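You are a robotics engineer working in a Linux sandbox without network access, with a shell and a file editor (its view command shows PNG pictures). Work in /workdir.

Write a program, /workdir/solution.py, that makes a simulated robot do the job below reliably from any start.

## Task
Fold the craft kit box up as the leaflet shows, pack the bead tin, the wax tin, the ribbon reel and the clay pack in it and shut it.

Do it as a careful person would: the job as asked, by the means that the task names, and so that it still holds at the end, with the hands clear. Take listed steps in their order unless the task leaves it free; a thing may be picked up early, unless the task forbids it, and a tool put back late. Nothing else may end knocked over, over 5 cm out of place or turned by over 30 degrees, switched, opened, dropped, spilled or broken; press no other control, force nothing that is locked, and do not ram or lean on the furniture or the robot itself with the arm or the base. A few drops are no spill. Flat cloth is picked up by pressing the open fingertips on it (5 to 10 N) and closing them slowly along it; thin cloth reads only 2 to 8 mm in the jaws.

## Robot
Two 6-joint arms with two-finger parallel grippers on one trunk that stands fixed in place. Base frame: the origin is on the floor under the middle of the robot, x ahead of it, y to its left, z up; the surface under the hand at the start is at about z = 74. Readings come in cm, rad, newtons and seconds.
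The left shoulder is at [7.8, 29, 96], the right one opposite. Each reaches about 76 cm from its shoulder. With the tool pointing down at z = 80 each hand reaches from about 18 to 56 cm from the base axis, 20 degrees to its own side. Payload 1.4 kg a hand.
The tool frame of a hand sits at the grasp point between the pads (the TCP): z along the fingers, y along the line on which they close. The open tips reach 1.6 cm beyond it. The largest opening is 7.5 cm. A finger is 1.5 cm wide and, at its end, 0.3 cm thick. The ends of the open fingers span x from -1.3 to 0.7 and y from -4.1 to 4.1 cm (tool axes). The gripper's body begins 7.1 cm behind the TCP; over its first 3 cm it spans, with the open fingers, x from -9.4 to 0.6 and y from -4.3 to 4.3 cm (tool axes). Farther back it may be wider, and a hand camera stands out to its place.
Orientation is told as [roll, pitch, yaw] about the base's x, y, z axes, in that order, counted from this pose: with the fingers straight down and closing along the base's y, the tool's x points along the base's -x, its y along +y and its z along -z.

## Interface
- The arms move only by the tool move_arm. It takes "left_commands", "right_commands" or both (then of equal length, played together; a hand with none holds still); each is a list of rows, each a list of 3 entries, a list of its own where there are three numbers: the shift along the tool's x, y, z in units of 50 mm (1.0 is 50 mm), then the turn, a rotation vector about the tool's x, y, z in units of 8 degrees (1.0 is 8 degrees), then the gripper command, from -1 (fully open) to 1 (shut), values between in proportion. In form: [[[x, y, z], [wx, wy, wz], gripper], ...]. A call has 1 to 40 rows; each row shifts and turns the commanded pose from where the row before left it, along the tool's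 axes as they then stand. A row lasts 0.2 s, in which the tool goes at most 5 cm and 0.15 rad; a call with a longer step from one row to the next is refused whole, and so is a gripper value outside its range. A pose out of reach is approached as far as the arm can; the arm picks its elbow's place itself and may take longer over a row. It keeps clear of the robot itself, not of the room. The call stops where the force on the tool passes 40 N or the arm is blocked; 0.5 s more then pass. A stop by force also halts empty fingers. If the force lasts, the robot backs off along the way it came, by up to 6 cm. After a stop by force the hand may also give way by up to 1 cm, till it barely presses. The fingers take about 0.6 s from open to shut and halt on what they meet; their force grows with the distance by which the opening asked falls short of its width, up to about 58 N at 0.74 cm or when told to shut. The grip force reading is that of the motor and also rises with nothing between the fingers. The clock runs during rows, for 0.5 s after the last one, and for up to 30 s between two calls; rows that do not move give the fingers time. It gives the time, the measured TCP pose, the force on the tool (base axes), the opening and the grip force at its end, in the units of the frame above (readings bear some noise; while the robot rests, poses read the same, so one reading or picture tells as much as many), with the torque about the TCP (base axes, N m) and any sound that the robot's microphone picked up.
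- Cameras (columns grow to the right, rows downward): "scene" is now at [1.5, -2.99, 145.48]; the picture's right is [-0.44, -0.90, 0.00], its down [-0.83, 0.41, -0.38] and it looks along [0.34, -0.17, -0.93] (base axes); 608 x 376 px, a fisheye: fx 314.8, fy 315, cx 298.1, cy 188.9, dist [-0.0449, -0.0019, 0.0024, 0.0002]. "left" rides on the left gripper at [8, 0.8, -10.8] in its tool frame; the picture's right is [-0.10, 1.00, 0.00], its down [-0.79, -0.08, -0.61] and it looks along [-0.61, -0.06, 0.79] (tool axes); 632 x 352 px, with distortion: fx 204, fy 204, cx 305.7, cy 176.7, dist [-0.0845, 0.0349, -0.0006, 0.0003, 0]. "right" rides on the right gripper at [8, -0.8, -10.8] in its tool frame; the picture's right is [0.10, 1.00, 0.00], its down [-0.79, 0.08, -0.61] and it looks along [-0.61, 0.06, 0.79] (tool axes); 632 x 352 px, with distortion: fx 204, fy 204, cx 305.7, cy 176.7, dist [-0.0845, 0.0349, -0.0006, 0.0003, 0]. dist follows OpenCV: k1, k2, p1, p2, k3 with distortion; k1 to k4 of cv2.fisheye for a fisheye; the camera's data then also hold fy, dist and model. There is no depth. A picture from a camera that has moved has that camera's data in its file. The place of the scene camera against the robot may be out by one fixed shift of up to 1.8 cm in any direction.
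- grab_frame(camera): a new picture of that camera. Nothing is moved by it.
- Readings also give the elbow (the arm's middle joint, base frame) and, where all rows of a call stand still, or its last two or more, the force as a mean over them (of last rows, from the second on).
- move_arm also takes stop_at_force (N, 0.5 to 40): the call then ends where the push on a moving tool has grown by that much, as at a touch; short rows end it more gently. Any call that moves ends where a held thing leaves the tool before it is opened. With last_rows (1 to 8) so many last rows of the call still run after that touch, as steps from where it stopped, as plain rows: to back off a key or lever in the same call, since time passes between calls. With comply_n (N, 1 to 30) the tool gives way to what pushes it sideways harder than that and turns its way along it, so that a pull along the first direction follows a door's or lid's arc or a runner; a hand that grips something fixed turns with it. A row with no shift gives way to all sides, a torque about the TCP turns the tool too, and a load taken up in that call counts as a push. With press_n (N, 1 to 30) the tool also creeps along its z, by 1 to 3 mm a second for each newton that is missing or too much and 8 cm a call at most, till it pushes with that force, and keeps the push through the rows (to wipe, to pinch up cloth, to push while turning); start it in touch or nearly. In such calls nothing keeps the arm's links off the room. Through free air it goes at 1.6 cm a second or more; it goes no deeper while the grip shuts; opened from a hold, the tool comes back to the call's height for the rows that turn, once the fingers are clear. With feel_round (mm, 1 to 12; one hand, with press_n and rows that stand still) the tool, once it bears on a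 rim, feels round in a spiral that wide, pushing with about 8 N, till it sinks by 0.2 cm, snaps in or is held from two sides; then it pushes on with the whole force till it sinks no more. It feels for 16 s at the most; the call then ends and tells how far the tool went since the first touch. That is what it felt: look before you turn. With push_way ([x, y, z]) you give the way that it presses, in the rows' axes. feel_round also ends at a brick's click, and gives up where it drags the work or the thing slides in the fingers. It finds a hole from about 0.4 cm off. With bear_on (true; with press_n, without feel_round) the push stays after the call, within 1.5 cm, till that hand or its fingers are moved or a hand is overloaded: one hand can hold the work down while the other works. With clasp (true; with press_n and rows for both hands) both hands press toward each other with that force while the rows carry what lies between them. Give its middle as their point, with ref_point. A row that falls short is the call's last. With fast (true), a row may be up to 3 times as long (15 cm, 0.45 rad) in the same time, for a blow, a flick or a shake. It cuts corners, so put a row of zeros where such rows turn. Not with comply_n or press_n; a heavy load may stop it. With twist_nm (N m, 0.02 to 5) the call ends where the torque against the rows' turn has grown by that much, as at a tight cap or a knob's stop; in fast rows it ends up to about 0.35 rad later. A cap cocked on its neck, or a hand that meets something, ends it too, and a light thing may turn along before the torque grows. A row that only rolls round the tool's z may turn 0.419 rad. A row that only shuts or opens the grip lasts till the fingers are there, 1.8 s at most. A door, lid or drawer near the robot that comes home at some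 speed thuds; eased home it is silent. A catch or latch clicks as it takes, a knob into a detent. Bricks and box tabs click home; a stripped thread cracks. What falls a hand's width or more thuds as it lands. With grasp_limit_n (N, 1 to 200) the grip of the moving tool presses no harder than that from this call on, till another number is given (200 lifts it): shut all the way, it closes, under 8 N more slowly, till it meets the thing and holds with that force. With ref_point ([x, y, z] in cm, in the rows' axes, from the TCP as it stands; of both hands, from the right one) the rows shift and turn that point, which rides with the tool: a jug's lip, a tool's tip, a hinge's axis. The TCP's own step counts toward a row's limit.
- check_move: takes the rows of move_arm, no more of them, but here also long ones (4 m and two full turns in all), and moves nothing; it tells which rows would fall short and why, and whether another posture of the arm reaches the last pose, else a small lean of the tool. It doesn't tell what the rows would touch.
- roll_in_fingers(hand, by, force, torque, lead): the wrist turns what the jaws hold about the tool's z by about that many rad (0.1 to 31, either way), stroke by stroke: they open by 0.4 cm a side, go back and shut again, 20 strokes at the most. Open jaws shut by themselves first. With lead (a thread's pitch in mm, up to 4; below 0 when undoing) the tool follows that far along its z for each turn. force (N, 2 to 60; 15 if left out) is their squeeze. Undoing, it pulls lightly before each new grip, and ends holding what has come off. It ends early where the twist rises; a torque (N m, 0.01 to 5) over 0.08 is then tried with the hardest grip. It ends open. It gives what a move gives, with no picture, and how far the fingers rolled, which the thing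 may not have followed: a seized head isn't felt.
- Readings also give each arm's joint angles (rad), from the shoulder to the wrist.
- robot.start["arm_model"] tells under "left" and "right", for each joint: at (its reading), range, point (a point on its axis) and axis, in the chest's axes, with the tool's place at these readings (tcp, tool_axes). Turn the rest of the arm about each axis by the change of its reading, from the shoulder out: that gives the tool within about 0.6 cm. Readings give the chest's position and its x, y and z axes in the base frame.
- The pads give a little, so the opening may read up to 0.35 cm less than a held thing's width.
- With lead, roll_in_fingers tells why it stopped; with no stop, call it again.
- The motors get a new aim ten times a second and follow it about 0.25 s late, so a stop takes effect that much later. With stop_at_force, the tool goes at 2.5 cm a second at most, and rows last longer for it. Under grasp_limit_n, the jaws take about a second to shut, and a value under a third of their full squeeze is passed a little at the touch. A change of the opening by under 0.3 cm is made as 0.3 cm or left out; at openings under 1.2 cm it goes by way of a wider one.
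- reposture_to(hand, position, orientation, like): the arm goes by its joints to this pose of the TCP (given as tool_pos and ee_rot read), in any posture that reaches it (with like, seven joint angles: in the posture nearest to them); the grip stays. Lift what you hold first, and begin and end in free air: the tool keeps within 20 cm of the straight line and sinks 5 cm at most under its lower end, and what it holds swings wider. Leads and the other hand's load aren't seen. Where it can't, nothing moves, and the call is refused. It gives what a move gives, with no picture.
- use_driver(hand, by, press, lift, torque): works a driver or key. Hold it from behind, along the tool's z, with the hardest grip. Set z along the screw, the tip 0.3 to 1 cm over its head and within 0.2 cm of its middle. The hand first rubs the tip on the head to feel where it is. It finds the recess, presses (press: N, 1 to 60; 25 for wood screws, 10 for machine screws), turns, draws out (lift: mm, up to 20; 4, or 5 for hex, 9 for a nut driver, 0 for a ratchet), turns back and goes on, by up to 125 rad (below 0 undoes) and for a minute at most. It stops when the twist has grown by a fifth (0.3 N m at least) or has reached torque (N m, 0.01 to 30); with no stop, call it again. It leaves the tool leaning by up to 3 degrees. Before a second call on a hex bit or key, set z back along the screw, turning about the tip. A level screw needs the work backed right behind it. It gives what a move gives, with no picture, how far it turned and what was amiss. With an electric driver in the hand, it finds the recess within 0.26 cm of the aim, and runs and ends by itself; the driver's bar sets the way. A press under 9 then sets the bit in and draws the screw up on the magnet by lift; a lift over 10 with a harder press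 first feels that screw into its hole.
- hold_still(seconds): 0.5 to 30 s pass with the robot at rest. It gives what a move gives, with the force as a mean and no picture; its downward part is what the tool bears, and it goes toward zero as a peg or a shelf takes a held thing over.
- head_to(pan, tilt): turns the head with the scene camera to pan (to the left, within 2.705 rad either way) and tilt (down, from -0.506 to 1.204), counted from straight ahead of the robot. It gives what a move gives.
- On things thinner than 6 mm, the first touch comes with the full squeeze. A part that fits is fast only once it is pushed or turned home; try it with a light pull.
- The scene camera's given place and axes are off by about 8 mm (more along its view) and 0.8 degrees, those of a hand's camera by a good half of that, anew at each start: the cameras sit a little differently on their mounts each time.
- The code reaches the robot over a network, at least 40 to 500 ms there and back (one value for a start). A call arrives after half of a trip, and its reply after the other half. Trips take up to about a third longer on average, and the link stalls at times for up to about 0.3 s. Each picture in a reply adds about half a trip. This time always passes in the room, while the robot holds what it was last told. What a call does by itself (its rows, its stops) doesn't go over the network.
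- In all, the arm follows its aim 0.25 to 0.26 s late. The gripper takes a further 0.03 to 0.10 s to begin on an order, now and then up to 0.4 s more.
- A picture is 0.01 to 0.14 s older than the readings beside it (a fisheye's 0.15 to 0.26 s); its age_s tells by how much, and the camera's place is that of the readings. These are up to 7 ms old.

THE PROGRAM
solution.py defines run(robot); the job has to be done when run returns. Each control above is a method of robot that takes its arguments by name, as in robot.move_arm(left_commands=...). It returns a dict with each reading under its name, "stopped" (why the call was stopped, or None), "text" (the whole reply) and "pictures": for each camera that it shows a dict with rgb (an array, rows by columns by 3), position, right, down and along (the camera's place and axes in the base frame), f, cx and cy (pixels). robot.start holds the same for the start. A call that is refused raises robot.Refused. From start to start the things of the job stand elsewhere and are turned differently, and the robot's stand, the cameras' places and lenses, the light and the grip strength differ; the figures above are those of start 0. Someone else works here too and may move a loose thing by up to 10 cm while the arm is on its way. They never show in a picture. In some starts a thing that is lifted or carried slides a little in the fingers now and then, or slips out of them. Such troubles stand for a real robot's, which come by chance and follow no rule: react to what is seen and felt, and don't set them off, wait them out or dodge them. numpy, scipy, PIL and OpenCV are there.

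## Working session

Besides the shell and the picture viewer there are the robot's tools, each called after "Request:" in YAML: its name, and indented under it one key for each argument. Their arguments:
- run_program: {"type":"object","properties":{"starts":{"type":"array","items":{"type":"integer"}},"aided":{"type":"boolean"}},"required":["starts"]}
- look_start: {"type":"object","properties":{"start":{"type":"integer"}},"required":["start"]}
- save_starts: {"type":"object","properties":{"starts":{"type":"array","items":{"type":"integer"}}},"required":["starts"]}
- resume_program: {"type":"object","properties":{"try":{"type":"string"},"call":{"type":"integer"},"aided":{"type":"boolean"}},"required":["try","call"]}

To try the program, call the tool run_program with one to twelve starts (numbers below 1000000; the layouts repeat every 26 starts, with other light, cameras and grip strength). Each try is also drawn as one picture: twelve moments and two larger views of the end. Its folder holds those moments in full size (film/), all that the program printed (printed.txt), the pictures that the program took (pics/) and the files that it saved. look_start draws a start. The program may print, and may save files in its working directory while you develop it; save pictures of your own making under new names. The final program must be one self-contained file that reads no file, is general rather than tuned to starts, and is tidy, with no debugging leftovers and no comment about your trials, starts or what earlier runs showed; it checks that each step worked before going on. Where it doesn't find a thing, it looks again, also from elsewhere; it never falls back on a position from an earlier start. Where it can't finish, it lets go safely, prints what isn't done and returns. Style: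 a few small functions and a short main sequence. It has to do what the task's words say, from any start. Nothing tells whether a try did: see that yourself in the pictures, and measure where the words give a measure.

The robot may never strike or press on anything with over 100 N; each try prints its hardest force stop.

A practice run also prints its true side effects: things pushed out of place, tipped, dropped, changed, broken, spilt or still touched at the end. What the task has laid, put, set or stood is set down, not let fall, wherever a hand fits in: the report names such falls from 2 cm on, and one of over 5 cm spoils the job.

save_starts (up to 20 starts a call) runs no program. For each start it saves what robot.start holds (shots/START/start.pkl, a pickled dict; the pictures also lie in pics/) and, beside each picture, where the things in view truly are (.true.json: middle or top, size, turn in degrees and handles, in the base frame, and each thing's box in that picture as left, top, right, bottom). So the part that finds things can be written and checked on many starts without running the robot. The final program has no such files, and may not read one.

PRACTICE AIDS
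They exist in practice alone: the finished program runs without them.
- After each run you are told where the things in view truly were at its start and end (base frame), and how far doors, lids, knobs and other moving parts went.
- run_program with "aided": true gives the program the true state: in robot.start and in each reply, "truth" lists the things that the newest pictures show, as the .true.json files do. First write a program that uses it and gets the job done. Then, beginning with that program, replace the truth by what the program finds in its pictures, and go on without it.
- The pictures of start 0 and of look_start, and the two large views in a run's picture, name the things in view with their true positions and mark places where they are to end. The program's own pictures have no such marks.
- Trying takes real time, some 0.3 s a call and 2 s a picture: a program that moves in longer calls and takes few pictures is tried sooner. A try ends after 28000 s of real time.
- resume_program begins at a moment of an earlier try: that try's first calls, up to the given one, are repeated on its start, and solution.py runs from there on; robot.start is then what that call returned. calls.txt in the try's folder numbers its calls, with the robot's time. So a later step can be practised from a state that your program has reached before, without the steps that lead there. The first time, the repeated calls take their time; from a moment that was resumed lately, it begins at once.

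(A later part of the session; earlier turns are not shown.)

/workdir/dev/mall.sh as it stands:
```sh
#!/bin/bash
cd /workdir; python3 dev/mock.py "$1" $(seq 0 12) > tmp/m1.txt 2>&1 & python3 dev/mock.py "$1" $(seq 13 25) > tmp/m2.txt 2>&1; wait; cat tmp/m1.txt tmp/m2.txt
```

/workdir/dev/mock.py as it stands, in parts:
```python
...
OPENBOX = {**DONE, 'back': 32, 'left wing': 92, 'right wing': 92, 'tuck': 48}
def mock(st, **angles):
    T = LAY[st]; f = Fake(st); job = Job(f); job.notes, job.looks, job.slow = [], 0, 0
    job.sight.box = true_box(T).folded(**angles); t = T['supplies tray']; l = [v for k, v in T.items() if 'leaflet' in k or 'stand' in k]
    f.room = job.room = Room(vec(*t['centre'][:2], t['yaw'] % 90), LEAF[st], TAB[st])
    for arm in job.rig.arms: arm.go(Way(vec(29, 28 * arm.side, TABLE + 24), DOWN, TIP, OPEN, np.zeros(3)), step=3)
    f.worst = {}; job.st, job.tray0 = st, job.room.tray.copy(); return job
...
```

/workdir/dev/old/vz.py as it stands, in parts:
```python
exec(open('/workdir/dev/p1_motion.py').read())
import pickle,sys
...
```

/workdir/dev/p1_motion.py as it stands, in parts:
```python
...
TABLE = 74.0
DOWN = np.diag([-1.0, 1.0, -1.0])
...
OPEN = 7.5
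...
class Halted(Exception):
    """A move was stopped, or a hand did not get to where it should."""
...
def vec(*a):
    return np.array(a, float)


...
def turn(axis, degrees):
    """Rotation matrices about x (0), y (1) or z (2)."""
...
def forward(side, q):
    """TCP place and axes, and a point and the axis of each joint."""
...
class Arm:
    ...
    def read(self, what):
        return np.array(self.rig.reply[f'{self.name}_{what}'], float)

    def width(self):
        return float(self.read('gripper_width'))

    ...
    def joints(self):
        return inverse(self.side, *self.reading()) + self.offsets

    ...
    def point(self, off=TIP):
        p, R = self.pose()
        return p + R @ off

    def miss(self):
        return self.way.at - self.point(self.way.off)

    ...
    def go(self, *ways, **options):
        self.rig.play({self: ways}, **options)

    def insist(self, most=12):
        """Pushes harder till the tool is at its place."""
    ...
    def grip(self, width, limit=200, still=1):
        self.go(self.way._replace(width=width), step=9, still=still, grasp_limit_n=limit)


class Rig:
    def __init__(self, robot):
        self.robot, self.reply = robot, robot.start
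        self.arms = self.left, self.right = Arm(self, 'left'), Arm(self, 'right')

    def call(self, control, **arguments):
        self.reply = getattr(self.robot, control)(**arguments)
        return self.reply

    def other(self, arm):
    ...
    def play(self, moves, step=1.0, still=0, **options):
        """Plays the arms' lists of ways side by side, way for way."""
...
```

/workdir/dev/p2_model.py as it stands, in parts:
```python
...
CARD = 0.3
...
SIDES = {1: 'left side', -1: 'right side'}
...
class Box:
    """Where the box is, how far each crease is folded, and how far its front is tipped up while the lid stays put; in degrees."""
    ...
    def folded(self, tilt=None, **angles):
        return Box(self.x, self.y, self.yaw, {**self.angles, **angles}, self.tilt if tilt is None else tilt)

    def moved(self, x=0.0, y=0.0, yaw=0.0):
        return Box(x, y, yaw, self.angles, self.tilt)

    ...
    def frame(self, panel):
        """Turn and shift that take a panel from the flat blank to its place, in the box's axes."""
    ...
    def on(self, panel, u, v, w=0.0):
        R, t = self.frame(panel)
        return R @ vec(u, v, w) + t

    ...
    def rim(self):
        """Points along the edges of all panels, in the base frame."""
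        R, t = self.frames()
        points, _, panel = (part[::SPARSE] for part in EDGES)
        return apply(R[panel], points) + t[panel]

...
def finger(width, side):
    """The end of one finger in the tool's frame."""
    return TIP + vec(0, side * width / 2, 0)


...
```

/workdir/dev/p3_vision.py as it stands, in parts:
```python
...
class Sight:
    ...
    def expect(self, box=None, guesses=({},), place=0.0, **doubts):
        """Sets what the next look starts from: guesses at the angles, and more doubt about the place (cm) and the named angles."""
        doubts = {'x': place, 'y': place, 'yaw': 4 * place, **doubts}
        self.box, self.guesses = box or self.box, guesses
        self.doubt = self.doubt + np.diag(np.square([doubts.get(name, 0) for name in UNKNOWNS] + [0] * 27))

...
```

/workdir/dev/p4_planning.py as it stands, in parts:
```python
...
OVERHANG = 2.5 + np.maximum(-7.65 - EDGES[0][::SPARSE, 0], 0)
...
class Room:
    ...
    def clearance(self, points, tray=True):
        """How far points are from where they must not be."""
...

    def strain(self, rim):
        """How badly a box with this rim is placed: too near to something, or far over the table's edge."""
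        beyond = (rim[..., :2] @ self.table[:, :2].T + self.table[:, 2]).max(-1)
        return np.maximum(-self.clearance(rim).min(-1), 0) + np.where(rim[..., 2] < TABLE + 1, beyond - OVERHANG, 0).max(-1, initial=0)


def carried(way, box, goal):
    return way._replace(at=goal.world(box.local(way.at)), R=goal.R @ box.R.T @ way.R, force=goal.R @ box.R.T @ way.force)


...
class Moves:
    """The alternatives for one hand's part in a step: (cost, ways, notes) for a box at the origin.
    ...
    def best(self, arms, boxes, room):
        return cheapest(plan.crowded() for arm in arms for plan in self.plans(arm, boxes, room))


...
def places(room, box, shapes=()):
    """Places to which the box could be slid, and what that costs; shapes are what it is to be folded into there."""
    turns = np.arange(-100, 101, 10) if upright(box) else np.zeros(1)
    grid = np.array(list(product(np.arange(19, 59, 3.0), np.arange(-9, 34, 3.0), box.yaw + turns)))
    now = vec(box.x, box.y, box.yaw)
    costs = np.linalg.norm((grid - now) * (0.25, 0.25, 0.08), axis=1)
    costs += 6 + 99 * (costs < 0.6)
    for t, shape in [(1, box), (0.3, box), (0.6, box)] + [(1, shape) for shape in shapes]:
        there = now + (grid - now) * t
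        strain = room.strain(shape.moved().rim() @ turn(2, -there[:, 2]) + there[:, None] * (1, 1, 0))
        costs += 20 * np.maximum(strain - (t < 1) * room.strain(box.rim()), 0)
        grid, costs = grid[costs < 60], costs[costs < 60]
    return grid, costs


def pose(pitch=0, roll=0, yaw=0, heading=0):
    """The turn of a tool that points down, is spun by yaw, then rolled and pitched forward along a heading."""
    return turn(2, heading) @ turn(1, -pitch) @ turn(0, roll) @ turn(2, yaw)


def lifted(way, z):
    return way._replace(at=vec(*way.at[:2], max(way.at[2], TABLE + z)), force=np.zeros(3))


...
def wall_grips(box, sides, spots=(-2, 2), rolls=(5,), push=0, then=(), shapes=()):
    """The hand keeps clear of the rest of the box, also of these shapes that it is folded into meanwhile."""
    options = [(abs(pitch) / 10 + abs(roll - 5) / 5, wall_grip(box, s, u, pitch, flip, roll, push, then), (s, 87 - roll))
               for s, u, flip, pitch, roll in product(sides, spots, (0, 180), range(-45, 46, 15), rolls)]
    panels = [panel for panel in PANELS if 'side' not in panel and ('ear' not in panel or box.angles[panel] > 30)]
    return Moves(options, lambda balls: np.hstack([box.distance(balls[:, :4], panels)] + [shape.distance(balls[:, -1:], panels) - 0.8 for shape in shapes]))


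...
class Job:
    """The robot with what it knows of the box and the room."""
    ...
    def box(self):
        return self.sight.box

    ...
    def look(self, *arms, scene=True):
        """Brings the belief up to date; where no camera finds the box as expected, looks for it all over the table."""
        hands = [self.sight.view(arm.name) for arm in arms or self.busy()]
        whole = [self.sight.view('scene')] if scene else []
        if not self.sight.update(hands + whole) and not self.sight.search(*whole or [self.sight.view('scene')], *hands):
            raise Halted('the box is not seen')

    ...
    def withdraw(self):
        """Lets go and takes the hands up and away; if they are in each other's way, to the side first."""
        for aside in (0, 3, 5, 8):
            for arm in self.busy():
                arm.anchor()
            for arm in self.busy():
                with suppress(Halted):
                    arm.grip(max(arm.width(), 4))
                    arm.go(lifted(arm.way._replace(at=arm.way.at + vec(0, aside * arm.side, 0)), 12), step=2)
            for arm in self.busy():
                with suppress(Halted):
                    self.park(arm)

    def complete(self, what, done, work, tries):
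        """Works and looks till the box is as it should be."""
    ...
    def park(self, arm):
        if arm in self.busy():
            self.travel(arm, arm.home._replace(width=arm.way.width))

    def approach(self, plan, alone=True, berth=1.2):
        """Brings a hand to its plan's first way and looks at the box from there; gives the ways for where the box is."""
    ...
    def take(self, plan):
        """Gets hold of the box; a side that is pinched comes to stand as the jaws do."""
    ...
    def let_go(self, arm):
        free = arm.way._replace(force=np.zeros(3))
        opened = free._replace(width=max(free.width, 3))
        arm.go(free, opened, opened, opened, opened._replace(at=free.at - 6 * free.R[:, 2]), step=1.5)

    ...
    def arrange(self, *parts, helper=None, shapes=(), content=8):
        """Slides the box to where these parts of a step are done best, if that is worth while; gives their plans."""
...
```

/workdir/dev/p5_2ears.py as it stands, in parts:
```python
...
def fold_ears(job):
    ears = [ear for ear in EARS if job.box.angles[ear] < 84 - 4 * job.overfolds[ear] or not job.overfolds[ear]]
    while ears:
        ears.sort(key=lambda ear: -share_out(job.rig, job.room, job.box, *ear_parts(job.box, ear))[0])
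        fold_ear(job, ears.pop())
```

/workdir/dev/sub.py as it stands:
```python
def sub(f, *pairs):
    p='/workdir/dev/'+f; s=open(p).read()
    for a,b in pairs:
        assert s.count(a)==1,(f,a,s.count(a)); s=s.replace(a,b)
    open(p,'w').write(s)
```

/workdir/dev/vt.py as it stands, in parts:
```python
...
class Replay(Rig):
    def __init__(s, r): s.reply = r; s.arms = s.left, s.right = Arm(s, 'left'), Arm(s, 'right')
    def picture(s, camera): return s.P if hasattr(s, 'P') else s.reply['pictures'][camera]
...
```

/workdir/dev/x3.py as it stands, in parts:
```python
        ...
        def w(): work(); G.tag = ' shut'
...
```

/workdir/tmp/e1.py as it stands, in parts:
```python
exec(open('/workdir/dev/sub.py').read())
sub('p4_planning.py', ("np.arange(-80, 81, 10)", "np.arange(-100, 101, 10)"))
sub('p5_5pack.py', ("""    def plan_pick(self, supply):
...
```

View /workdir/tmp/a.png

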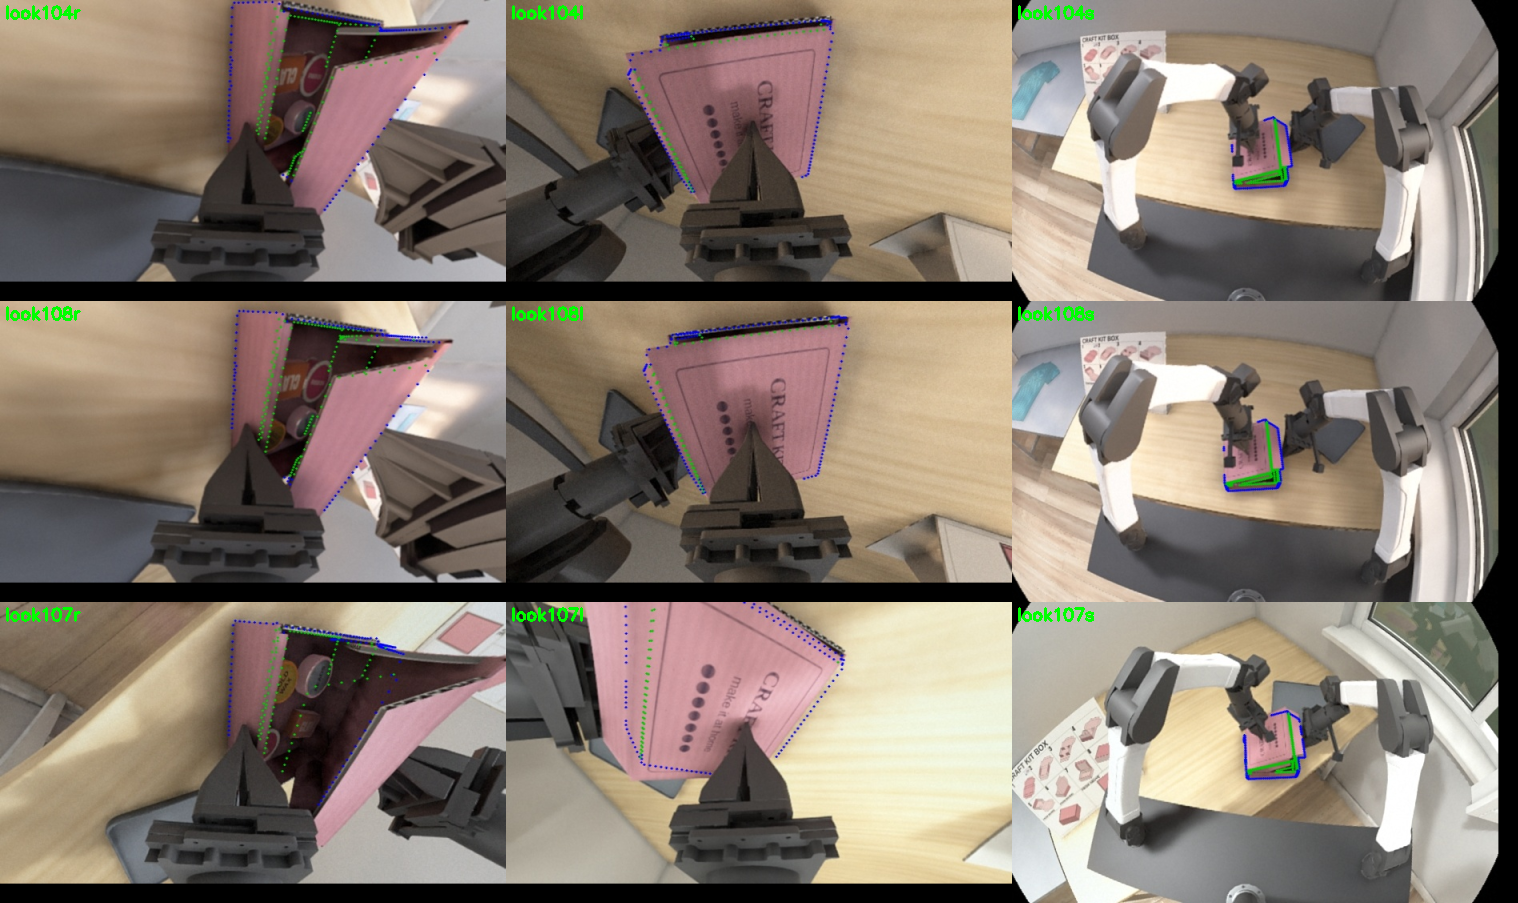

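```bash
cd /workdir; mkdir -p dev/bak058; cp dev/p*.py dev/bak058/; cat dev/sub.py; cat > tmp/e.py <<'E'
exec(open('/workdir/dev/sub.py').read())
sub('p1_motion.py',
 ("        self.robot, self.reply = robot, robot.start\n", "        self.robot, self.reply, self.clicks = robot, robot.start, 0\n"),
 ("        self.reply = getattr(self.robot, control)(**arguments)\n", "        self.reply = getattr(self.robot, control)(**arguments)\n        self.clicks += self.reply['text'].lower().count('click')\n"))
sub('p4_planning.py',
 ('''    def strain(self, rim):
        """How badly a box with this rim is placed: too near to something, or far over the table's edge."""
        beyond = (rim[..., :2] @ self.table[:, :2].T + self.table[:, 2]).max(-1)
        return np.maximum(-self.clearance(rim).min(-1), 0) + np.where(rim[..., 2] < TABLE + 1, beyond - OVERHANG, 0).max(-1, initial=0)
''', '''    def crowding(self, rim):
        return np.maximum(-self.clearance(rim).min(-1), 0)

    def strain(self, rim):
        """How badly a box with this rim is placed: too near to something, or far over the table's edge."""
        beyond = (rim[..., :2] @ self.table[:, :2].T + self.table[:, 2]).max(-1)
        return 1.5 * self.crowding(rim) + np.where(rim[..., 2] < TABLE + 1, beyond - OVERHANG, 0).max(-1, initial=0)
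'''),
 ('''    for t, shape in [(1, box), (0.3, box), (0.6, box)] + [(1, shape) for shape in shapes]:
        there = now + (grid - now) * t
        strain = room.strain(shape.moved().rim() @ turn(2, -there[:, 2]) + there[:, None] * (1, 1, 0))
        costs += 20 * np.maximum(strain - (t < 1) * room.strain(box.rim()), 0)
''', '''    for t, shape in [(1, shape) for shape in (box, *shapes)] + [(t, box) for t in (0.15, 0.3, 0.45, 0.6, 0.8)]:
        there = now + (grid - now) * t
        rims = shape.moved().rim() @ turn(2, -there[:, 2]) + there[:, None] * (1, 1, 0)
        costs += 20 * (room.strain(rims) if t == 1 else np.maximum(room.crowding(rims) - room.crowding(box.rim()), 0))
'''),
 ("arm.grip(max(arm.width(), 4))", "arm.grip(np.clip(arm.width() + 2, 4, OPEN))"),
 ("opened = free._replace(width=max(free.width, 3))", "opened = free._replace(width=np.clip(arm.width() + 2, 3, OPEN))"))
E
python3 tmp/e.py
cat > dev/p5_3front.py <<'E'


# ---------------------------------------------------------------- the front: wall, top and inner wall

TILT = 18
CHAIN = 'front', 'top', 'inner'
# The box's tilt, the three creases, where the finger bears on the inner wall, the share of the hand's lean, its opening, its push and lift.
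RAISE = [(18, -3, 5, 4, 17.7, 1, 0, 1.5, 1), (18, 12, 5, 4, 17.7, 1, 0, 1.5, 1.2), (18, 28, 5, 4, 17.7, 1, 0, 1.5, 1),
         (14, 44, 5, 4, 17.7, 1, 0, 1.5, 0.5), (9, 58, 5, 4, 17.7, 1, 0, 1.5, 0), (0, 75, 8, 5, 16.2, 1, 0, 2, 0)]
ROLL = [(0, 91, 10, 8, 16.4, 1, 0, 3, 0), (0, 91, 30, 8, 16.4, 1, 3, 4, 0), (0, 91, 50, 8, 16.4, 1, 6, 4, 0), (0, 91, 70, 8, 16.4, 1, 6.5, 4, 0),
        (0, 91, 88, 8, 16.4, 0.8, 6, 4, 0), (0, 91, 92, 28, 16.4, 0.5, 4.4, 5, 0), (0, 91, 92, 50, 16.3, 0.3, 3.4, 5, 0)]
# The creases as they may come to rest.
SPRUNG = [dict(zip(CHAIN, angles)) for angles in ((0, 0, 0), (25, 5, 5), (50, 10, 3), (52, 45, 2), (52, 57, 36), (90, 80, 100))]


class Roller:
    """Jaws across the front: one finger lifts the three panels by their edge and rolls them over the ears.

    If they are curled from an earlier try, the other finger lifts the front wall."""

    def __init__(self, box, flip, v, slant, lean):
        self.box, self.flip, self.v, self.slant, self.lean = box, flip, v, slant, lean
        self.now = np.array([box.angles[panel] for panel in CHAIN])
        self.curled = self.now[1:].sum() > 68

    def hand(self, lean):
        return turn(1, -lean) @ turn(0, self.slant) @ turn(2, 90 * self.flip)

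    def bearing(self, tilt, front, top, inner, r, share, width, push, lift):
        angles = np.maximum((front, top, inner), self.now - 4)
        shape = self.box.folded(tilt, **dict(zip(CHAIN, angles)))
        off = vec(-0.6, -0.8 * self.flip, -0.5) if r > 17 else finger(width, -self.flip)
        return shape.way(shape.on('inner', -r, self.v, -CARD / 2), self.hand(share * self.lean + tilt), width,
                         shape.frame('inner')[0] @ vec(lift, 0, push), off)

    def propping(self, front, r, lean, width, push):
        shape = self.box.folded(front=front)
        return shape.way(shape.on('front', -r, self.v, -CARD / 2), self.hand(lean), width, (push, 0, 0), finger(width, self.flip))

    def raising(self):
        """The box's tilts and the hand's ways while the front comes up."""
        front = self.now[0]
        if self.curled:
            ways = [self.propping(front + (91 - front) * t, 11.3, 48, OPEN, push) for t, push in ((-0.3, 0), (0.3, 2), (0.7, 3), (1, 4))]
            return [0] * 3, [lifted(ways[0], 9)] + ways
        rows = RAISE if front < 25 else [(0, a, 0, 0, *RAISE[4][4:]) for a in np.linspace(front, max(front, 62), 3)] + RAISE[5:]
        ways = [self.bearing(*row) for row in rows]
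        start = ways[0]._replace(at=ways[0].at + self.box.R @ vec(-2.8, 0, -0.3), force=np.zeros(3))
        return [row[0] for row in rows], [start._replace(at=start.at + 6 * Z), start] + ways

    def rolling(self):
        ways = [self.bearing(*row) for row in ROLL]
        return [self.propping(91, 11.3, 45, 5.2, 4), self.propping(91, 10.2, 26, 4.7, 4)] + ways[-2:] if self.curled else ways

    def astride(self, lean, width, z=1.8, push=0):
        return self.box.way(vec(-7.8 + width / 2, self.v, z), self.hand(lean), width, (0, 0, -push))


def rollers(box):
    options = []
    for flip, v, slant, lean in product((1, -1), (0, -3, 3), range(-30, 41, 10), (30, 20)):
        roller = Roller(box, flip, v, slant, lean)
        ways = roller.raising()[1] + roller.rolling() + [roller.astride(-4, 1)]
        options.append((abs(v) + (30 - lean) / 2 + abs(slant - 15 * flip) / 5, ways, (flip, v, slant, lean)))
    return Moves(options)


def raise_front(job, holder, worker, roller):
    """One hand tips the box's front up, so that the other gets under the edge, and then holds the box down."""
    grip, (tilts, ways) = holder.way._replace(force=np.zeros(3)), roller.raising()
    held = [carried(grip, roller.box, roller.box.folded(tilt)) for tilt in tilts]
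    holder.go(grip, held[0])
    worker.go(*ways[:2])
    job.rig.play({holder: held, worker: ways[2:]}, step=0.7)
    holder.go(grip._replace(force=-18 * Z))
    job.sight.expect(job.box.folded(front=88 if roller.curled else 74, top=roller.now[1] + 6), place=0.7, front=8, top=5, inner=5)
    job.look(worker, holder)
    roller.box = roller.box.moved(job.box.x, job.box.y, job.box.yaw)


def roll_over(arm, roller):
    extra = np.zeros(3)
    for way in roller.rolling():
        arm.go(way._replace(force=way.force + 0.7 * extra), grasp_limit_n=20)
        arm.insist()
        extra = arm.way.force - way.force


def lock(arm, roller):
    """Squeezes the double wall and rocks it, till the tabs ride over the floor into their slots."""
    arm.go(roller.astride(6, 3.4, 1.2), roller.astride(6, 2.2, 1.2), still=2)
    if arm.width() > 3:
        raise Halted('the inner wall has not come down')
    for lean in (12, 15, 18):
        arm.go(roller.astride(6, 1.8)._replace(width=0), still=2, grasp_limit_n=200)
        arm.go(roller.astride(lean, 1.5)._replace(width=0), step=0.5)
        arm.go(roller.astride(-4, 1.1, push=4)._replace(width=0), step=0.5)
        if arm.width() < 1.05:
            break


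def right_side_wall(job, s, arm):
    """Pinches a side upright, where the crease's friction then keeps it, so that its ears stand level."""
    plan = wall_grips(job.box.moved(), [s], (-3, 0, 3), (-4,)).best([arm], [job.box], job.room)
    if plan.cost < 100:
        job.take(plan)
        job.let_go(arm)


def roll_front(job):
    if job.box.angles['front'] < 25:
        fold_ears(job)
    shape = job.box.moved()
    passed = [shape.folded(front=91, top=top, inner=8) for top in (10, 30, 50, 70)]
    hold, roll = job.arrange(rollers(shape), helper=wall_grips(shape, SIDES, (2, 3.5, 5), (0,), 18, [shape.folded(TILT)], passed))
    right_side_wall(job, -hold.notes[0], roll.arm)
    job.take(hold)
    job.approach(roll, alone=False)
    roller = Roller(job.box, *roll.notes)
    try:
        raise_front(job, hold.arm, roll.arm, roller)
        roll_over(roll.arm, roller)
        lock(roll.arm, roller)
    finally:
        job.sight.expect(guesses=SPRUNG, place=1, front=8, top=10, inner=10)
    job.let_go(roll.arm)
    job.let_go(hold.arm)


def seat_tabs(job):
    """Presses on the top of the double wall, so that the tabs click home."""
    plan, = job.arrange(Moves([(abs(v) / 2 + abs(pitch) / 4 + abs(askew) / 8,
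                                [Box(0, 0, 0).way(vec(-7.1, v, z), pose(pitch, yaw=flip, heading=askew), 0, (0, 0, -push))
                                 for z, push in ((10, 0), (6, 0), (5.1, 18), (6, 0), (10, 0))], None)
                               for v, pitch, flip, askew in product((0, -4, 4), (-15, 0, 15), (0, 180), range(-45, 46, 15))]))
    ways = job.approach(plan)
    job.sight.expect(guesses=SPRUNG[-2:], place=0.4, front=3, top=5, inner=5)
    job.overfolds['top'] += 1
    plan.arm.go(*ways[:3], still=3)
    plan.arm.go(*ways[3:], step=2)


def fold_front(job):
    up = lambda: job.box.angles['front'] > 80
    job.complete('the front wall is not locked', lambda: up() and (job.rig.clicks > 1 or job.overfolds['top'] > 2),
                 lambda: seat_tabs(job) if up() else roll_front(job), 8)
E
cat > dev/p5_6shut.py <<'E'


# ---------------------------------------------------------------- shutting the lid

# The creases of the back and of the lid, how far from its crease the lid is pushed (beyond 14: by its edge), and how hard.
SWING = [(45, 0, 15, 0.3), (60, 1, 15, 0.5), (75, 3, 15, 0.8), (88, 6, 15, 1), (90, 18, 11.5, 1.5), (90, 32, 9, 2), (90, 45, 7, 2.5), (90, 58, 7, 3)]
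HOME = [(90, 78, 7, 0), (90, 81, 11, 0), (90, 90, 11, 14)]
# The creases of the lid and of the tuck, and the pushes on them: the tuck is bent, and then goes down behind the front wall.
TUCK_IN = [(58, 42, 3, 0), (58, 52, 3, 1.5), (58, 68, 3, 3), (59, 85, 3.5, 4.5), (61, 106, 4, 5),
           (66, 108, 4, 5), (72, 108, 5, 5), (77, 106, 12, 5), (83, 106, 16, 4)]
BENDING, LOWERING = slice(-12, -7), slice(-8, -3)
# The corners of the shut fingers at their end and a little behind it.
END, FLANK = (np.array(list(product((x, 0.7), (-y, y), [z]))) for x, y, z in ((-1.3, 0.3, 1.6), (-3.7, 0.85, -0.8)))


def swing(box):
    """The rows of SWING from where the lid stands."""
    back, lid = box.angles['back'], box.angles['lid']
    rows = [(max(row[0], back), max(row[1], min(lid, 58)), *row[2:]) for row in SWING if sum(row[:2]) > min(back + lid + 5, 140)]
    return [(back, lid, rows[0][2], 0)] + rows


def lid_push(R, shape, r, push, drag=0):
    """The flank of the shut fingers pushes the lid by its edge or its tuck, or their end pushes its face and drags it forward."""
    at, axes = shape.on('lid', 12.45 + min(r, 14.3), 0, -CARD / 2), shape.frame('lid')[0]
    corners, towards = (FLANK, vec(-1, 0, 0)) if r > 14 else (END, axes[:, 2])
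    if r > 14:
        u, _, z = shape.on('tuck', 30.8, 0) - at
        at[0] += max(u + z * overhang(R), 0)
    return Box(0, 0, 0).way(at, R, 0, axes @ (drag, 0, push), corners[np.argmax(corners @ (R @ DOWN).T @ towards)])


def overhang(R):
    return 0.23 * abs(R[0, 1]) - R[0, 2] / R[2, 2]


def lid_pushes(box):
    """The drag on the lid keeps the box from sliding off under the push on the tuck."""
    rows = swing(box) + [(90, lid, 7, push, against / 2) for lid, _, push, against in TUCK_IN[:1] * 2 + TUCK_IN] + HOME
    shapes, options = [(box.folded(back=back, lid=lid), *rest) for back, lid, *rest in rows], []
    for heading, pitch, first, last in product(range(-90, 91, 30), (-12, 0, 12, 24), (-15, 0, 15), (0, 12, 24)):
        turns = turn(1, np.interp([sum(row[:2]) for row in rows], (45, 130), (first, last))) @ pose(pitch, heading=heading)
        ways = [lid_push(R, *shape) for shape, R in zip(shapes, turns)]
        start = ways[0]._replace(at=ways[0].at + vec(2.5, 0, 0))
        cost = 60 * max(overhang(turns[0]) - 0.25, 0) + 0.15 * (abs(pitch) + abs(last - 12))
        options.append((cost, [start._replace(at=start.at + 8 * Z), start] + ways, (heading, pitch, first, last)))
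    return Moves(options)


def tuck_guides(box):
    """Shut fingers keep the box from sliding while the lid swings up, and then steer the tuck in behind the front wall."""
    edges = [(box.folded(back=90, lid=lid, tuck=tuck).on('tuck', 30.8, 0, -CARD / 2), push) for lid, tuck, _, push in TUCK_IN]
    aside = (-12, edges[0][0][2] - 2, 22, 0)
    steps = [(-11, 11, 22, 0), (-10, 3.6, 35, 0)] + [(-8.2, 3.6, 35, 0)] * len(swing(box)) + [(-12, 4, 35, 0), aside]
    steps += [(min(u - 0.3, -5.7), max(z - 2, 5.2), 22, push) for (u, _, z), push in edges] + [aside] * len(HOME)
    return Moves([(abs(slant) / 5, [box.way(vec(u, 0, z), turn(1, -lean) @ turn(0, slant) @ turn(2, 90 * flip), 0, (push, 0, 0))
                                    for u, z, lean, push in steps], (flip, slant)) for flip, slant in product((1, -1), range(-30, 31, 10))], abreast=True)


def swing_up(job, guide, push):
    guide.arm.go(*job.approach(guide)[1:3], grasp_limit_n=200)
    push.arm.go(*job.approach(push, alone=False)[1:BENDING.start])
    job.sight.expect(job.box.folded(back=90, lid=58), place=0.6, back=3, lid=4, tuck=8)
    job.look(guide.arm, push.arm)


def tuck_in(job, guide, push):
    """The tuck is in when the lid goes down; if it stays high, the tuck stands on the wall and is bent again."""
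    guiding, pushing, part = guide.at(job.box), push.at(job.box), BENDING
    guide.arm.go(*guiding[part.start - 2:part.start])
    for _ in range(3):
        job.rig.play({guide.arm: guiding[part], push.arm: pushing[part]}, step=0.7)
        job.sight.expect(job.box.folded(back=90, lid=61, tuck=102), place=0.7, lid=4, tuck=8)
        job.look(guide.arm, push.arm)
        guiding, part = guide.at(job.box), slice(LOWERING.start, LOWERING.start + 1)
        more = 1.5 * np.clip((guiding[part][0].at - guide.arm.point()) @ job.box.R[:, 0], 0, 1.5) * job.box.R[:, 0]
        job.rig.play({guide.arm: [way._replace(force=way.force + more) for way in guiding[LOWERING]], push.arm: pushing[LOWERING]}, step=0.7)
        if push.arm.miss()[2] > -0.6:
            return
    push.arm.go(pushing[BENDING.start])
    raise Halted('the tuck does not go in')


def press_home(job, guide, push):
    """The lid is let go between two presses, in case the tuck has caught on a supply."""
    free = guide.arm.way._replace(force=np.zeros(3))
    job.rig.play({guide.arm: [free], push.arm: [push.arm.way._replace(force=-16 * Z)]})
    guide.arm.go(guide.at(job.box)[-1])
    push.arm.go(*push.at(job.box)[-len(HOME):], still=3)
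    push.arm.go(lifted(push.arm.way, 0), lifted(push.arm.way, 16))


def shut_lid(job):
    def work():
        shape = job.box.moved()
        plans = job.arrange(lid_pushes(shape), helper=tuck_guides(shape))
        try:
            for stage in (swing_up, tuck_in, press_home):
                stage(job, *plans)
        finally:
            job.sight.expect(guesses=[dict(back=55, lid=50, tuck=60), dict(back=90, lid=75, tuck=100), dict(back=88, lid=91, tuck=88)],
                             place=0.8, back=5, lid=6, tuck=6)
        for arm in job.rig.arms:
            job.park(arm)

    job.complete('the lid is not shut', lambda: job.box.angles['back'] + job.box.angles['lid'] > 173, work, 5)
E
python3 - <<'E'
exec(open('/workdir/dev/sub.py').read())
sub('mock.py', ("def mock(st, **angles):", "_st = seat_tabs\ndef seat_tabs(job): _st(job); job.rig.clicks = 2\ndef mock(st, **angles):"))
sub('vt.py', ("def __init__(s, r): s.reply = r;", "def __init__(s, r): s.reply = r; s.clicks = 0;"))
E
time bash dev/mall.sh "$(cat tmp/whole.txt)" | cut -c1-420
```

```text
def sub(f, *pairs):
    p='/workdir/dev/'+f; s=open(p).read()
    for a,b in pairs:
        assert s.count(a)==1,(f,a,s.count(a)); s=s.replace(a,b)
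    open(p,'w').write(s)
0 (37,16,-8) l2 l2 l2 l2 | >l0(31,15,-18) l0+r9+r9 >l2(31,3,22) r0+l7+l4 >l0(49,18,-18) l2+r11+r7 >l0(52,18,2) r5+l22+l4 | >l0(46,9,32) l1+r4 l0 | >r2(31,6,52) l30 | >l2(28,12,-8) l4 l4 >r2(31,21,-28) l4 l4 >l3(31,-3,42) l4 | r4 | >r0(34,6,52) r0 c:r0/10 r0 w:r0/10 r0 r:r2/20 r6 b:r5/30 | >l0(37,6,92) r0+l2 | c248 t762 p131 cpu36/8
1 (33,11,43) >l0(34,21,43) l9 l9 >l0(43,18,23) l2 l2 | r4+l19+l4 >l0(43,18,33) l0+r8+r4 >l0(49,21,13) r3+l59+l16 >r15(34,6,83) r17+l22+l3 | l6+r15 l0 | >l0(37,12,63) l22 | >l2(52,9,133) l2 l2 l4 l4 >l0(43,6,83) l4 | l1 | >l0(37,18,63) r0 b:r5/30 l0 r:l5/30 r1 c:r13/45 r2 w:r29/45 | >l0(34,9,83) r2+l0 | c242 t753 p128 cpu40/14 apart(-0.46, 'roll_front')
2 (34,14,-19) l4 l4 >l0(37,12,-39) l2 l2 | l0+r7+r4 >r0(49,0,-19) r0+l12+l4 >l2(52,6,-19) l2+r7+r6 >r2(37,0,41) r0+l8+l4 | >l0(49,3,31) l3+r4 l0 | >l0(43,-3,51) l28 | >l0(55,-9,121) l2 l2 >l0(52,-9,121) l3 l3 >l0(43,-9,81) l2 | l1 | >l0(40,0,101) r0 c:r0/10 r0 b:r0/10 r0 w:r0/10 r2 r:r0/10 | r0+l0 | c236 t735 p128 cpu24/3
3 (29,14,48) >l0(34,3,48) r2 r2 >r2(43,12,8) l2 l2 | >l0(34,6,28) r0+l7+l4 >l0(37,0,48) l2+r7+r4 >l0(37,0,98) l2+r24+r4 r0+l12+l4 | l6+r2 r0 | >l0(43,9,58) l12 | >l3(49,9,118) l2 l2 l6 l6 >l0(55,9,108) l2 | l1 | >l0(43,15,88) r2 r:r7/38 r1 b:r10/45 r0 c:r21/30 r1 w:r11/45 | r0+l6 | c236 t743 p125 cpu25/8
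4 (38,19,0) l2 l2 >l0(40,21,0) l2 l2 | >l0(40,21,-30) r3+l9+l18 >l4(34,30,-50) l2+r24+r7 >l6(31,24,-30) r2+l31+l4 >l0(49,18,10) l0+r16+r6 | l2+r25 l0 | >l13(31,33,-70) l34 | l4 l4 l11 l11 >l0(31,33,-60) l18 | l2 | >l2(34,24,-40) l8 c:l14/20 l0 b:l2/20 l0 w:l0/10 l10 r:l5/30 | >l0(37,15,-90) l2+r2 | c232 t733 p125 cpu28/3 slack(0.0, 'work') room(-2.51, 'work', 15, array([18., 13., 86.]))
5 (39,15,9) l2 l2 l5 l5 | >l0(52,12,-1) l0+r7+r4 r3+l19+l4 >l3(34,6,29) r0+l8+l4 >l1(34,21,-41) l0+r9+r4 | >l0(49,9,19) l2+r4 l0 | >l0(31,30,-81) l25 | l4 l4 >l3(31,24,-51) l2 l2 >l3(31,0,49) l4 | l2 | >r0(34,9,39) r0 c:r0/10 r2 b:r0/10 r2 r:r2/20 r1 w:r2/20 | >l0(37,9,99) r0+l0 | c234 t718 p125 cpu23/3
6 (33,18,53) >l0(34,27,53) l4 l4 >l0(40,27,43) l2 l2 | l0+r8+r4 >l0(37,12,43) r2+l6+l4 >l0(34,9,113) l0+r20+r3 r8+l6+l4 | l6+r2 l0 | >l0(28,21,63) l13 | l9 l9 >l3(31,18,33) l2 l2 >l2(34,15,63) l4 | l1 | l0 b:l5/30 r0 w:r5/30 l2 r:l7/38 DRAW r22 c:r22/45 | >l0(34,12,93) r0+l0 | c236 t743 p122 cpu19/4
7 (35,19,-8) l2 l2 l2 l2 | >l0(34,21,-38) l0+r9+r4 >l0(40,21,-48) r0+l15+l4 >l0(52,18,2) l0+r7+r4 >r3(37,3,42) r0+l6+l4 | >l0(43,9,42) l1+r4 l0 | >l0(40,6,52) l24 | >l7(49,-9,122) l2 l2 l4 l4 >l0(46,-6,102) l2 | l1 | >r0(40,6,112) r0 c:r0/10 r0 b:r0/10 r2 w:r0/10 r0 r:r2/20 | r0+l0 | c232 t722 p125 cpu19/2
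8 (45,17,-37) l2 l2 l2 l2 | r3+l6+l4 >l0(31,9,3) l0+r17+r6 r0+l9+l4 >l0(49,9,23) l0+r11+r4 | l2+r4 l0 | >l0(40,6,53) l18 | >l3(52,-3,133) l2 l2 l4 l4 >l0(49,-3,113) l2 | l2 | >r0(43,6,123) r0 c:r0/10 r0 r:r0/10 r2 w:r2/20 r10 b:r5/30 | r4+l0 | c219 t673 p116 cpu17/3
9 (35,16,2) l2 l2 >l0(40,24,-8) l2 l2 | >l0(43,15,-38) r0+l12+l4 >l0(34,21,-28) l0+r11+r18 >l0(31,18,22) r2+l8+l4 >l2(49,21,12) l0+r11+r4 | >l0(49,18,2) l6+r10 l0 | >l0(40,33,-88) l22 | l10 l10 >l3(31,33,-78) l4 l4 >l2(46,33,-108) l2 | l1 | >l0(43,30,-118) l10 c:l19/38 l0 b:l1/10 l0 w:l0/10 l1 r:l5/30 | >l0(37,12,-98) l0+r2 | c241 t759 p131 cpu31/3 slack(0.0, 'pick') room(-4.4, 'work', 20, array([17., 13., 87.]))
10 (40,20,-33) l2 l2 l6 l6 | >l0(43,18,-33) r0+l8+l4 >l0(31,12,-13) l0+r13+r4 >l5(31,9,47) r0+l6+l3 >r0(49,6,-33) l2+r9+r4 | >l2(49,12,17) l2+r6 l0 | >l0(31,30,-83) l14 | l4 l4 >l3(34,27,-63) l2 l2 >l2(43,30,-103) l3 | l1 | >l0(49,9,-183) r2 c:r2/20 l0 b:l2/20 r2 w:r2/20 l1 r:l5/30 | >l0(40,9,-253) r0+l0 | c243 t753 p128 cpu22/2
11 (35,20,-13) l2 l2 >l0(37,18,-13) l2 l2 | >l0(34,18,-23) l0+r13+r12 >l0(46,18,-23) r2+l12+l4 >l0(49,15,7) l0+r16+r9 >l8(31,12,27) r0+l18+l4 | >l2(49,18,-3) l13+r7 l0 | >l24(31,33,-73) l25 | l2 l2 l4 l4 l15 | l2 | >l2(34,24,-43) l0 c:l2/20 l0 b:l5/30 l0 w:l5/30 l6 r:l0/10 | >l2(40,9,-83) l2+r2 | c233 t724 p125 cpu27/3 slack(0.0, 'work') room(-3.06, 'work', 15, array([18., 12., 87.]))
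12 (42,11,9) l23 l23 >l0(40,9,-41) l2 l2 | l0+r13+r4 >l0(34,12,-41) r2+l9+l30 >l0(46,6,-21) l2+r10+r17 >r37(28,6,-11) r37+l27+l4 | >l0(40,9,-41) r6+l27 l0 | >l0(40,15,-51) r53 | >r2(28,18,-21) l4 l4 >r2(28,9,-21) l13 >r0(28,12,-21) l4 >r0(31,18,-51) r10 | >r0(31,15,-51) l4 | >l0(34,12,-41) r0 c:r0/10 r2 b:r0/10 r2 w:r2/20 l2 r:l5/30 | >r2(40,3,-91) l6+r3 | c259 t814 p137 cpu45/8 slack(0.0, 'lay')
13 (33,12,-1) l4 l4 l4 l4 | >l0(31,12,-11) l0+r9+r5 >r2(31,-3,39) r0+l9+l4 >r3(52,6,-1) l0+r11+r4 r8+l14+l4 | >l0(49,3,19) l3+r4 l0 | >l16(28,27,-81) l24 | l4 l4 >l4(31,21,-51) l2 l2 >l4(31,24,-71) r4 | l2 | >l2(37,9,-11) r0 c:r2/20 r2 b:r0/10 r2 w:r2/20 r2 r:r2/20 | >l0(40,3,-81) l2+r2 | c236 t718 p125 cpu29/5 slack(0.0, 'work')
14 (34,7,69) >l0(37,12,69) l24 l24 >l7(31,3,69) r3 r3 | >r0(34,-3,69) l3+r6+r4 >r0(31,6,49) r0+l6+l3 >l2(37,0,99) l2+r20+r4 r0+l12+l4 | l6+r2 r0 | >l0(40,15,59) l6 | >l2(28,24,19) l3 l3 l6 l6 >l2(37,9,79) l2 | l1 | l0 w:l5/30 l0 b:l6/30 r2 c:r17/45 DRAW >l0(34,12,69) l14 r:l17/45 | r4+l0 | c240 t767 p125 cpu22/5 room(-3.46, 'work', 27, array([18., 25., 85.]))
15 (39,17,29) >l0(40,24,29) l4 l4 >l2(49,21,9) l2 l2 | l0+r10+r9 >l0(52,18,9) r3+l24+l6 >l0(43,12,29) r2+l9+l4 >r2(37,0,89) r0+l22+l4 | l4+r8 r0 | >l0(37,3,89) l12 | l7 l7 >l0(43,3,109) l4 l4 >l0(49,3,99) l2 | l1 | >l0(37,6,89) r0 b:r5/30 r0 w:r5/30 l2 r:l7/38 DRAW >l0(37,9,79) r13 c:r28/45 | r2+l0 | c245 t768 p128 cpu25/6 room(-4.4, 'work', 21, array([17., 20., 85.]))
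16 (36,17,-33) l2 l2 l4 l4 | l0+r9+r6 >l0(49,18,-23) r3+l12+l4 >l2(55,15,-3) l2+r7+r4 >l3(31,3,37) r0+l6+l3 | >r3(49,9,27) l2+r4 l0 | >r3(40,3,87) l12 | >l0(37,-3,87) l4 l4 >l0(46,-3,117) l2 l2 >l0(52,0,107) l2 | l1 | >r0(43,9,117) r0 c:r5/30 r0 b:r0/10 l0 w:l5/30 r9 r:r2/20 | r4+l0 | c236 t741 p125 cpu23/4 slack(0.01, 'work') room(-4.68, 'work', 8, array([18., 21., 88.]))
17 (40,11,8) l2 l2 l9 l9 | >l0(37,6,18) r0+l8+l4 >l0(34,9,-32) l0+r7+r4 >l0(43,9,-32) r0+l8+l4 >l1(49,12,-22) l2+r9+r4 | >l2(46,15,-62) r6+l1 l0 | >l0(43,24,-92) l6 | >l0(34,33,-62) l2 l2 >l2(28,27,-22) l2 l2 >l2(31,18,-52) r7 | l4 | >l0(37,15,-52) r0 c:r2/20 r2 b:r2/20 r10 w:r2/20 r18 r:r5/30 | >l0(37,12,-82) l0+r2 | c245 t755 p131 cpu24/3 slack(0.0, 'lay')
18 (31,15,-14) l9 l9 >l0(43,15,-14) l2 l2 | >l0(43,12,-24) r0+l12+l16 >r0(49,9,-24) l2+r9+r4 >l2(31,21,-24) l0+r9+r18 >l2(28,9,16) r0+l20+l4 | >l0(43,12,-24) >l0(49,9,6) l11+r4 l0 | >l24(28,33,-74) l6 | l2 l2 >l4(31,30,-54) l2 l2 >l4(31,33,-74) l15 | l2 | >l2(34,15,-24) l0 c:l0/10 l0 b:l7/38 r5 w:r2/20 l9 r:l5/30 | >l0(40,9,-64) l1+r5 | c248 t762 p134 cpu31/5 slack(0.0, 'work')
19 (48,21,-2) l4 l4 >l0(43,15,8) l2 l2 | >l0(49,15,-12) r2+l14+l4 >l2(55,15,-2) l2+r7+r4 >l2(37,9,28) r0+l13+l4 >l0(34,21,-2) l0+r28+r21 | >l0(43,12,28) l2+r9 l0 | >r15(37,3,78) l43 | >l0(34,6,78) l6 l6 >l0(46,0,118) l2 l2 >l0(49,-3,108) l2 | l1 | >l2(43,15,108) r11 b:r0/10 r0 w:r5/30 l1 r:l5/30 r46 c:r19/38 | r4+l0 | c246 t766 p131 cpu19/2 slack(0.0, 'work') room(-4.4, 'work', 27, array([17., 31., 86.]))
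20 (39,16,59) l20 l20 >l3(31,3,49) r4 r4 | r0+l13+l3 >r2(40,6,59) l0+r8+r4 >l0(40,-3,109) l2+r10+r3 r0+l12+l4 | l4+r4 r0 | >l2(34,3,89) l13 | >l0(49,3,119) l4 l4 l2 l2 >l0(46,3,89) l2 | l1 | >l0(40,12,69) l0 b:l7/38 r4 r:r18/45 r1 w:r33/45 DRAW >l0(40,21,59) l2 c:l63/45 | >l0(40,9,79) r2+l1 | c239 t762 p125 cpu16/2 slack(0.0, 'work') room(-3.94, 'work', 21, array([18., 25., 87.]))
21 (42,20,38) >l0(46,21,38) l20 l20 >l0(46,24,8) l2 l2 | >l0(49,21,28) l0+r11+r4 >l0(49,21,18) r5+l34+l16 >l2(34,6,48) r0+l8+l3 >l0(31,15,18) l2+r28+r11 | >l0(37,9,68) l2+r7 l0 | >l0(37,9,58) l39 | >l2(37,3,88) l4 l4 >l0(49,3,118) l4 l4 >l0(43,3,88) l2 | l1 | >l0(37,15,58) r0 c:r5/30 r2 w:r2/20 l0 b:l5/30 r8 r:r9/38 | >l0(34,9,78) r2+l0 | c255 t808 p137 cpu29/7 slack(0.0, 'work') room(-4.4, 'work', 27, array([17., 27
22 (33,11,5) l4 l4 l4 l4 | >l0(34,9,-15) l0+r9+r4 >r0(34,-3,45) r0+l9+l4 >r2(55,6,-25) l2+r7+r6 >r2(43,9,-25) r2+l8+l12 | >l0(49,3,15) l9+r4 l0 | >l12(28,27,-85) l14 | >l2(31,27,-85) l4 l4 >l4(31,24,-55) l2 l2 r16 | l4 | >l0(31,15,-25) r0 c:r2/20 r8 b:r2/20 >l5(28,6,-5) r0 w:r5/30 r5 r:r0/10 | >l5(31,21,-95) l0+r4 | c246 t768 p131 cpu32/9 slack(0.0, 'slide') apart(1.3, 'work')
23 (31,20,-13) >l0(43,12,-13) l6 l6 >l0(43,9,-23) l20 l20 | >l0(46,9,-13) l2+r9+r29 l0+r28+r15 >l2(46,12,-3) r2+l15+l24 >l15(31,3,17) r47+l32+l4 | >r15(46,9,7) l2+r36 l0 | >l26(31,18,-33) FAILED no place was found where the hands can reach the box | c134 t412 p85 cpu30/9
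24 (40,20,-15) l2 l2 l2 l2 | >l0(46,15,-35) r0+l8+l4 >l0(34,18,-25) l0+r9+r8 >l0(31,12,25) r0+l6+l4 >r0(49,6,-25) l2+r9+r4 | >r0(46,12,-35) r9+l9 l0 | >l0(31,9,55) >l0(31,27,75) l18 | >l2(31,6,75) l5 l5 >l0(52,0,125) l2 l2 >l0(55,6,115) l2 | l1 | >l2(43,9,85) r0 c:r0/10 r2 b:r2/20 l0 w:l2/20 r8 r:r2/20 | r0+l2 | c245 t757 p131 cpu24/3 slack(0.0, 'work') room(-4.4, 'work', 27, array([17., 33., 87.]))
25 (29,15,4) l6 l6 >l2(37,18,-6) l4 l4 | >l0(34,18,-26) l0+r20+r7 >l1(28,9,14) r0+l7+l4 >l0(46,15,-26) l2+r22+r4 r0+l12+l4 | >l0(49,12,4) l9+r6 l0 | >l0(34,33,-76) >l0(31,30,-86) l12 | >l3(31,33,-36) l4 l4 l2 l2 >l3(34,6,54) l4 | l1 | >l6(31,12,24) r0 c:r0/10 r2 b:r0/10 l0 w:l2/20 l2 r:l5/30 | >l0(37,18,94) r0+l0 | c243 t755 p131 cpu27/4 apart(-0.13, 'work')
real	6m3.684s
user	11m22.201s
sys	0m12.567s
```

```bash
cd /workdir; cat > tmp/t5.py <<'E'
import sys; sys.argv=sys.argv[:1]
exec(open('/workdir/dev/mock.py').read())
_tr=Job.travel
def tr(s,arm,goal,**k):
    f=s.rig.robot; f.worst={}; a=arm.way.at; _tr(s,arm,goal,**k); print('  travel',arm.name,a.round(),goal.at.round(),np.round(arm.joints(),1),f.worst); f.worst={}
Job.travel=tr
_pl=Rig.play
def pl(s,moves,**k):
    _pl(s,moves,**k); w=s.robot.worst
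    if sys._getframe(2).f_code.co_name!='travel' and w and (w['room'][0]<-2 or w['slack'][0]<.02 or w['apart'][0]<1): print('  play',sys._getframe(1).f_code.co_name,sys._getframe(2).f_code.co_name,w); s.robot.worst={}
Rig.play=pl
for st,p in ((9,(37,12,-98)),(24,(43,9,85)),(25,(37,18,94))):
    job=mock(st,**OPENBOX); job.sight.box=job.box.moved(*p); job.room.heap=.5; print(st); shut_lid(job); print(job.notes)
E
python3 tmp/t5.py
```

```text
  play go mock {'slack': (0.13, ''), 'apart': (40.61, ''), 'room': (-14.65, '', 29, array([ 36., -50., 118.]))}
  play go mock {'slack': (0.08, ''), 'apart': (42.95, ''), 'room': (-11.24, '', 29, array([ 37., -47., 118.]))}
9
  travel left [29. 28. 98.] [39. 23. 85.] [ 0.   0.5  1.7  1.   1.2 -0.1] {'slack': (0.13, 'work'), 'apart': (43.7, 'work'), 'room': (2.9, 'work', 36, array([  9., -30., 122.]))}
  travel right [ 29. -28.  98.] [ 33. -16.  92.] [0.3 0.2 1.9 1.1 1.6 1. ] {'slack': (0.17, 'work'), 'apart': (33.58, 'work'), 'room': (2.9, 'work', 36, array([  9., -30., 122.]))}
  travel left [39. 24. 84.] [29. 28. 98.] [ 0.1 -0.   1.8  1.4  1.6  0.1] {'slack': (0.13, 'work'), 'apart': (4.83, 'work'), 'room': (9.63, 'work', 38, array([ 14., -21., 105.]))}
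  travel right [37. 15. 90.] [ 29. -28.  98.] [ 0.1 -0.   1.8  1.4  1.6  0.1] {'slack': (0.13, 'work'), 'apart': (4.83, 'work'), 'room': (2.8, 'work', 36, array([  7., -30., 122.]))}
['l0+r2']
  play go mock {'slack': (0.13, ''), 'apart': (41.68, ''), 'room': (-14.66, '', 29, array([ 36., -50., 114.]))}
  play go mock {'slack': (0.13, ''), 'apart': (42.69, ''), 'room': (-11.15, '', 29, array([ 36., -46., 115.]))}
24
  travel right [ 29. -28.  98.] [42. -2. 85.] [0.5 0.7 1.4 0.8 1.2 0.6] {'slack': (0.13, 'work'), 'apart': (25.33, 'work'), 'room': (2.9, 'work', 36, array([  9., -30., 122.]))}
  travel left [29. 28. 98.] [45. 37. 92.] [-0.2  0.7  1.1  1.3  1.6  0.2] {'slack': (0.13, 'work'), 'apart': (31.4, 'work'), 'room': (7.39, 'work', 29, array([ 57.,  41., 108.]))}
  travel left [43.  6. 90.] [29. 28. 98.] [ 0.1 -0.   1.8  1.4  1.6  0.1] {'slack': (0.13, 'work'), 'apart': (6.48, 'work'), 'room': (9.05, 'work', 38, array([ 15., -25., 106.]))}
  travel right [42. -3. 84.] [ 29. -28.  98.] [ 0.1 -0.   1.8  1.4  1.6  0.1] {'slack': (0.13, 'work'), 'apart': (29.8, 'work'), 'room': (2.8, 'work', 36, array([  7., -30., 122.]))}
['r0+l2']
25
  travel right [ 29. -28.  98.] [38.  7. 85.] [0.7 0.8 1.2 0.9 1.3 0.7] {'slack': (0.13, 'work'), 'apart': (16.07, 'work'), 'room': (2.8, 'work', 36, array([  7., -30., 122.]))}
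  travel left [29. 28. 98.] [35. 46. 92.] [-0.5  0.5  1.5  1.1  1.6  0. ] {'slack': (0.13, 'work'), 'apart': (21.92, 'work'), 'room': (5.74, 'work', 14, array([29.,  2., 88.]))}
  travel left [37. 15. 90.] [29. 28. 98.] [ 0.1 -0.   1.8  1.4  1.6  0.1] {'slack': (0.13, 'work'), 'apart': (6.57, 'work'), 'room': (8.76, 'work', 14, array([29., -0., 97.]))}
  travel right [38.  6. 84.] [ 29. -28.  98.] [ 0.1 -0.   1.8  1.4  1.6  0.1] {'slack': (0.13, 'work'), 'apart': (20.2, 'work'), 'room': (2.8, 'work', 36, array([  7., -30., 122.]))}
['r0+l0']
```

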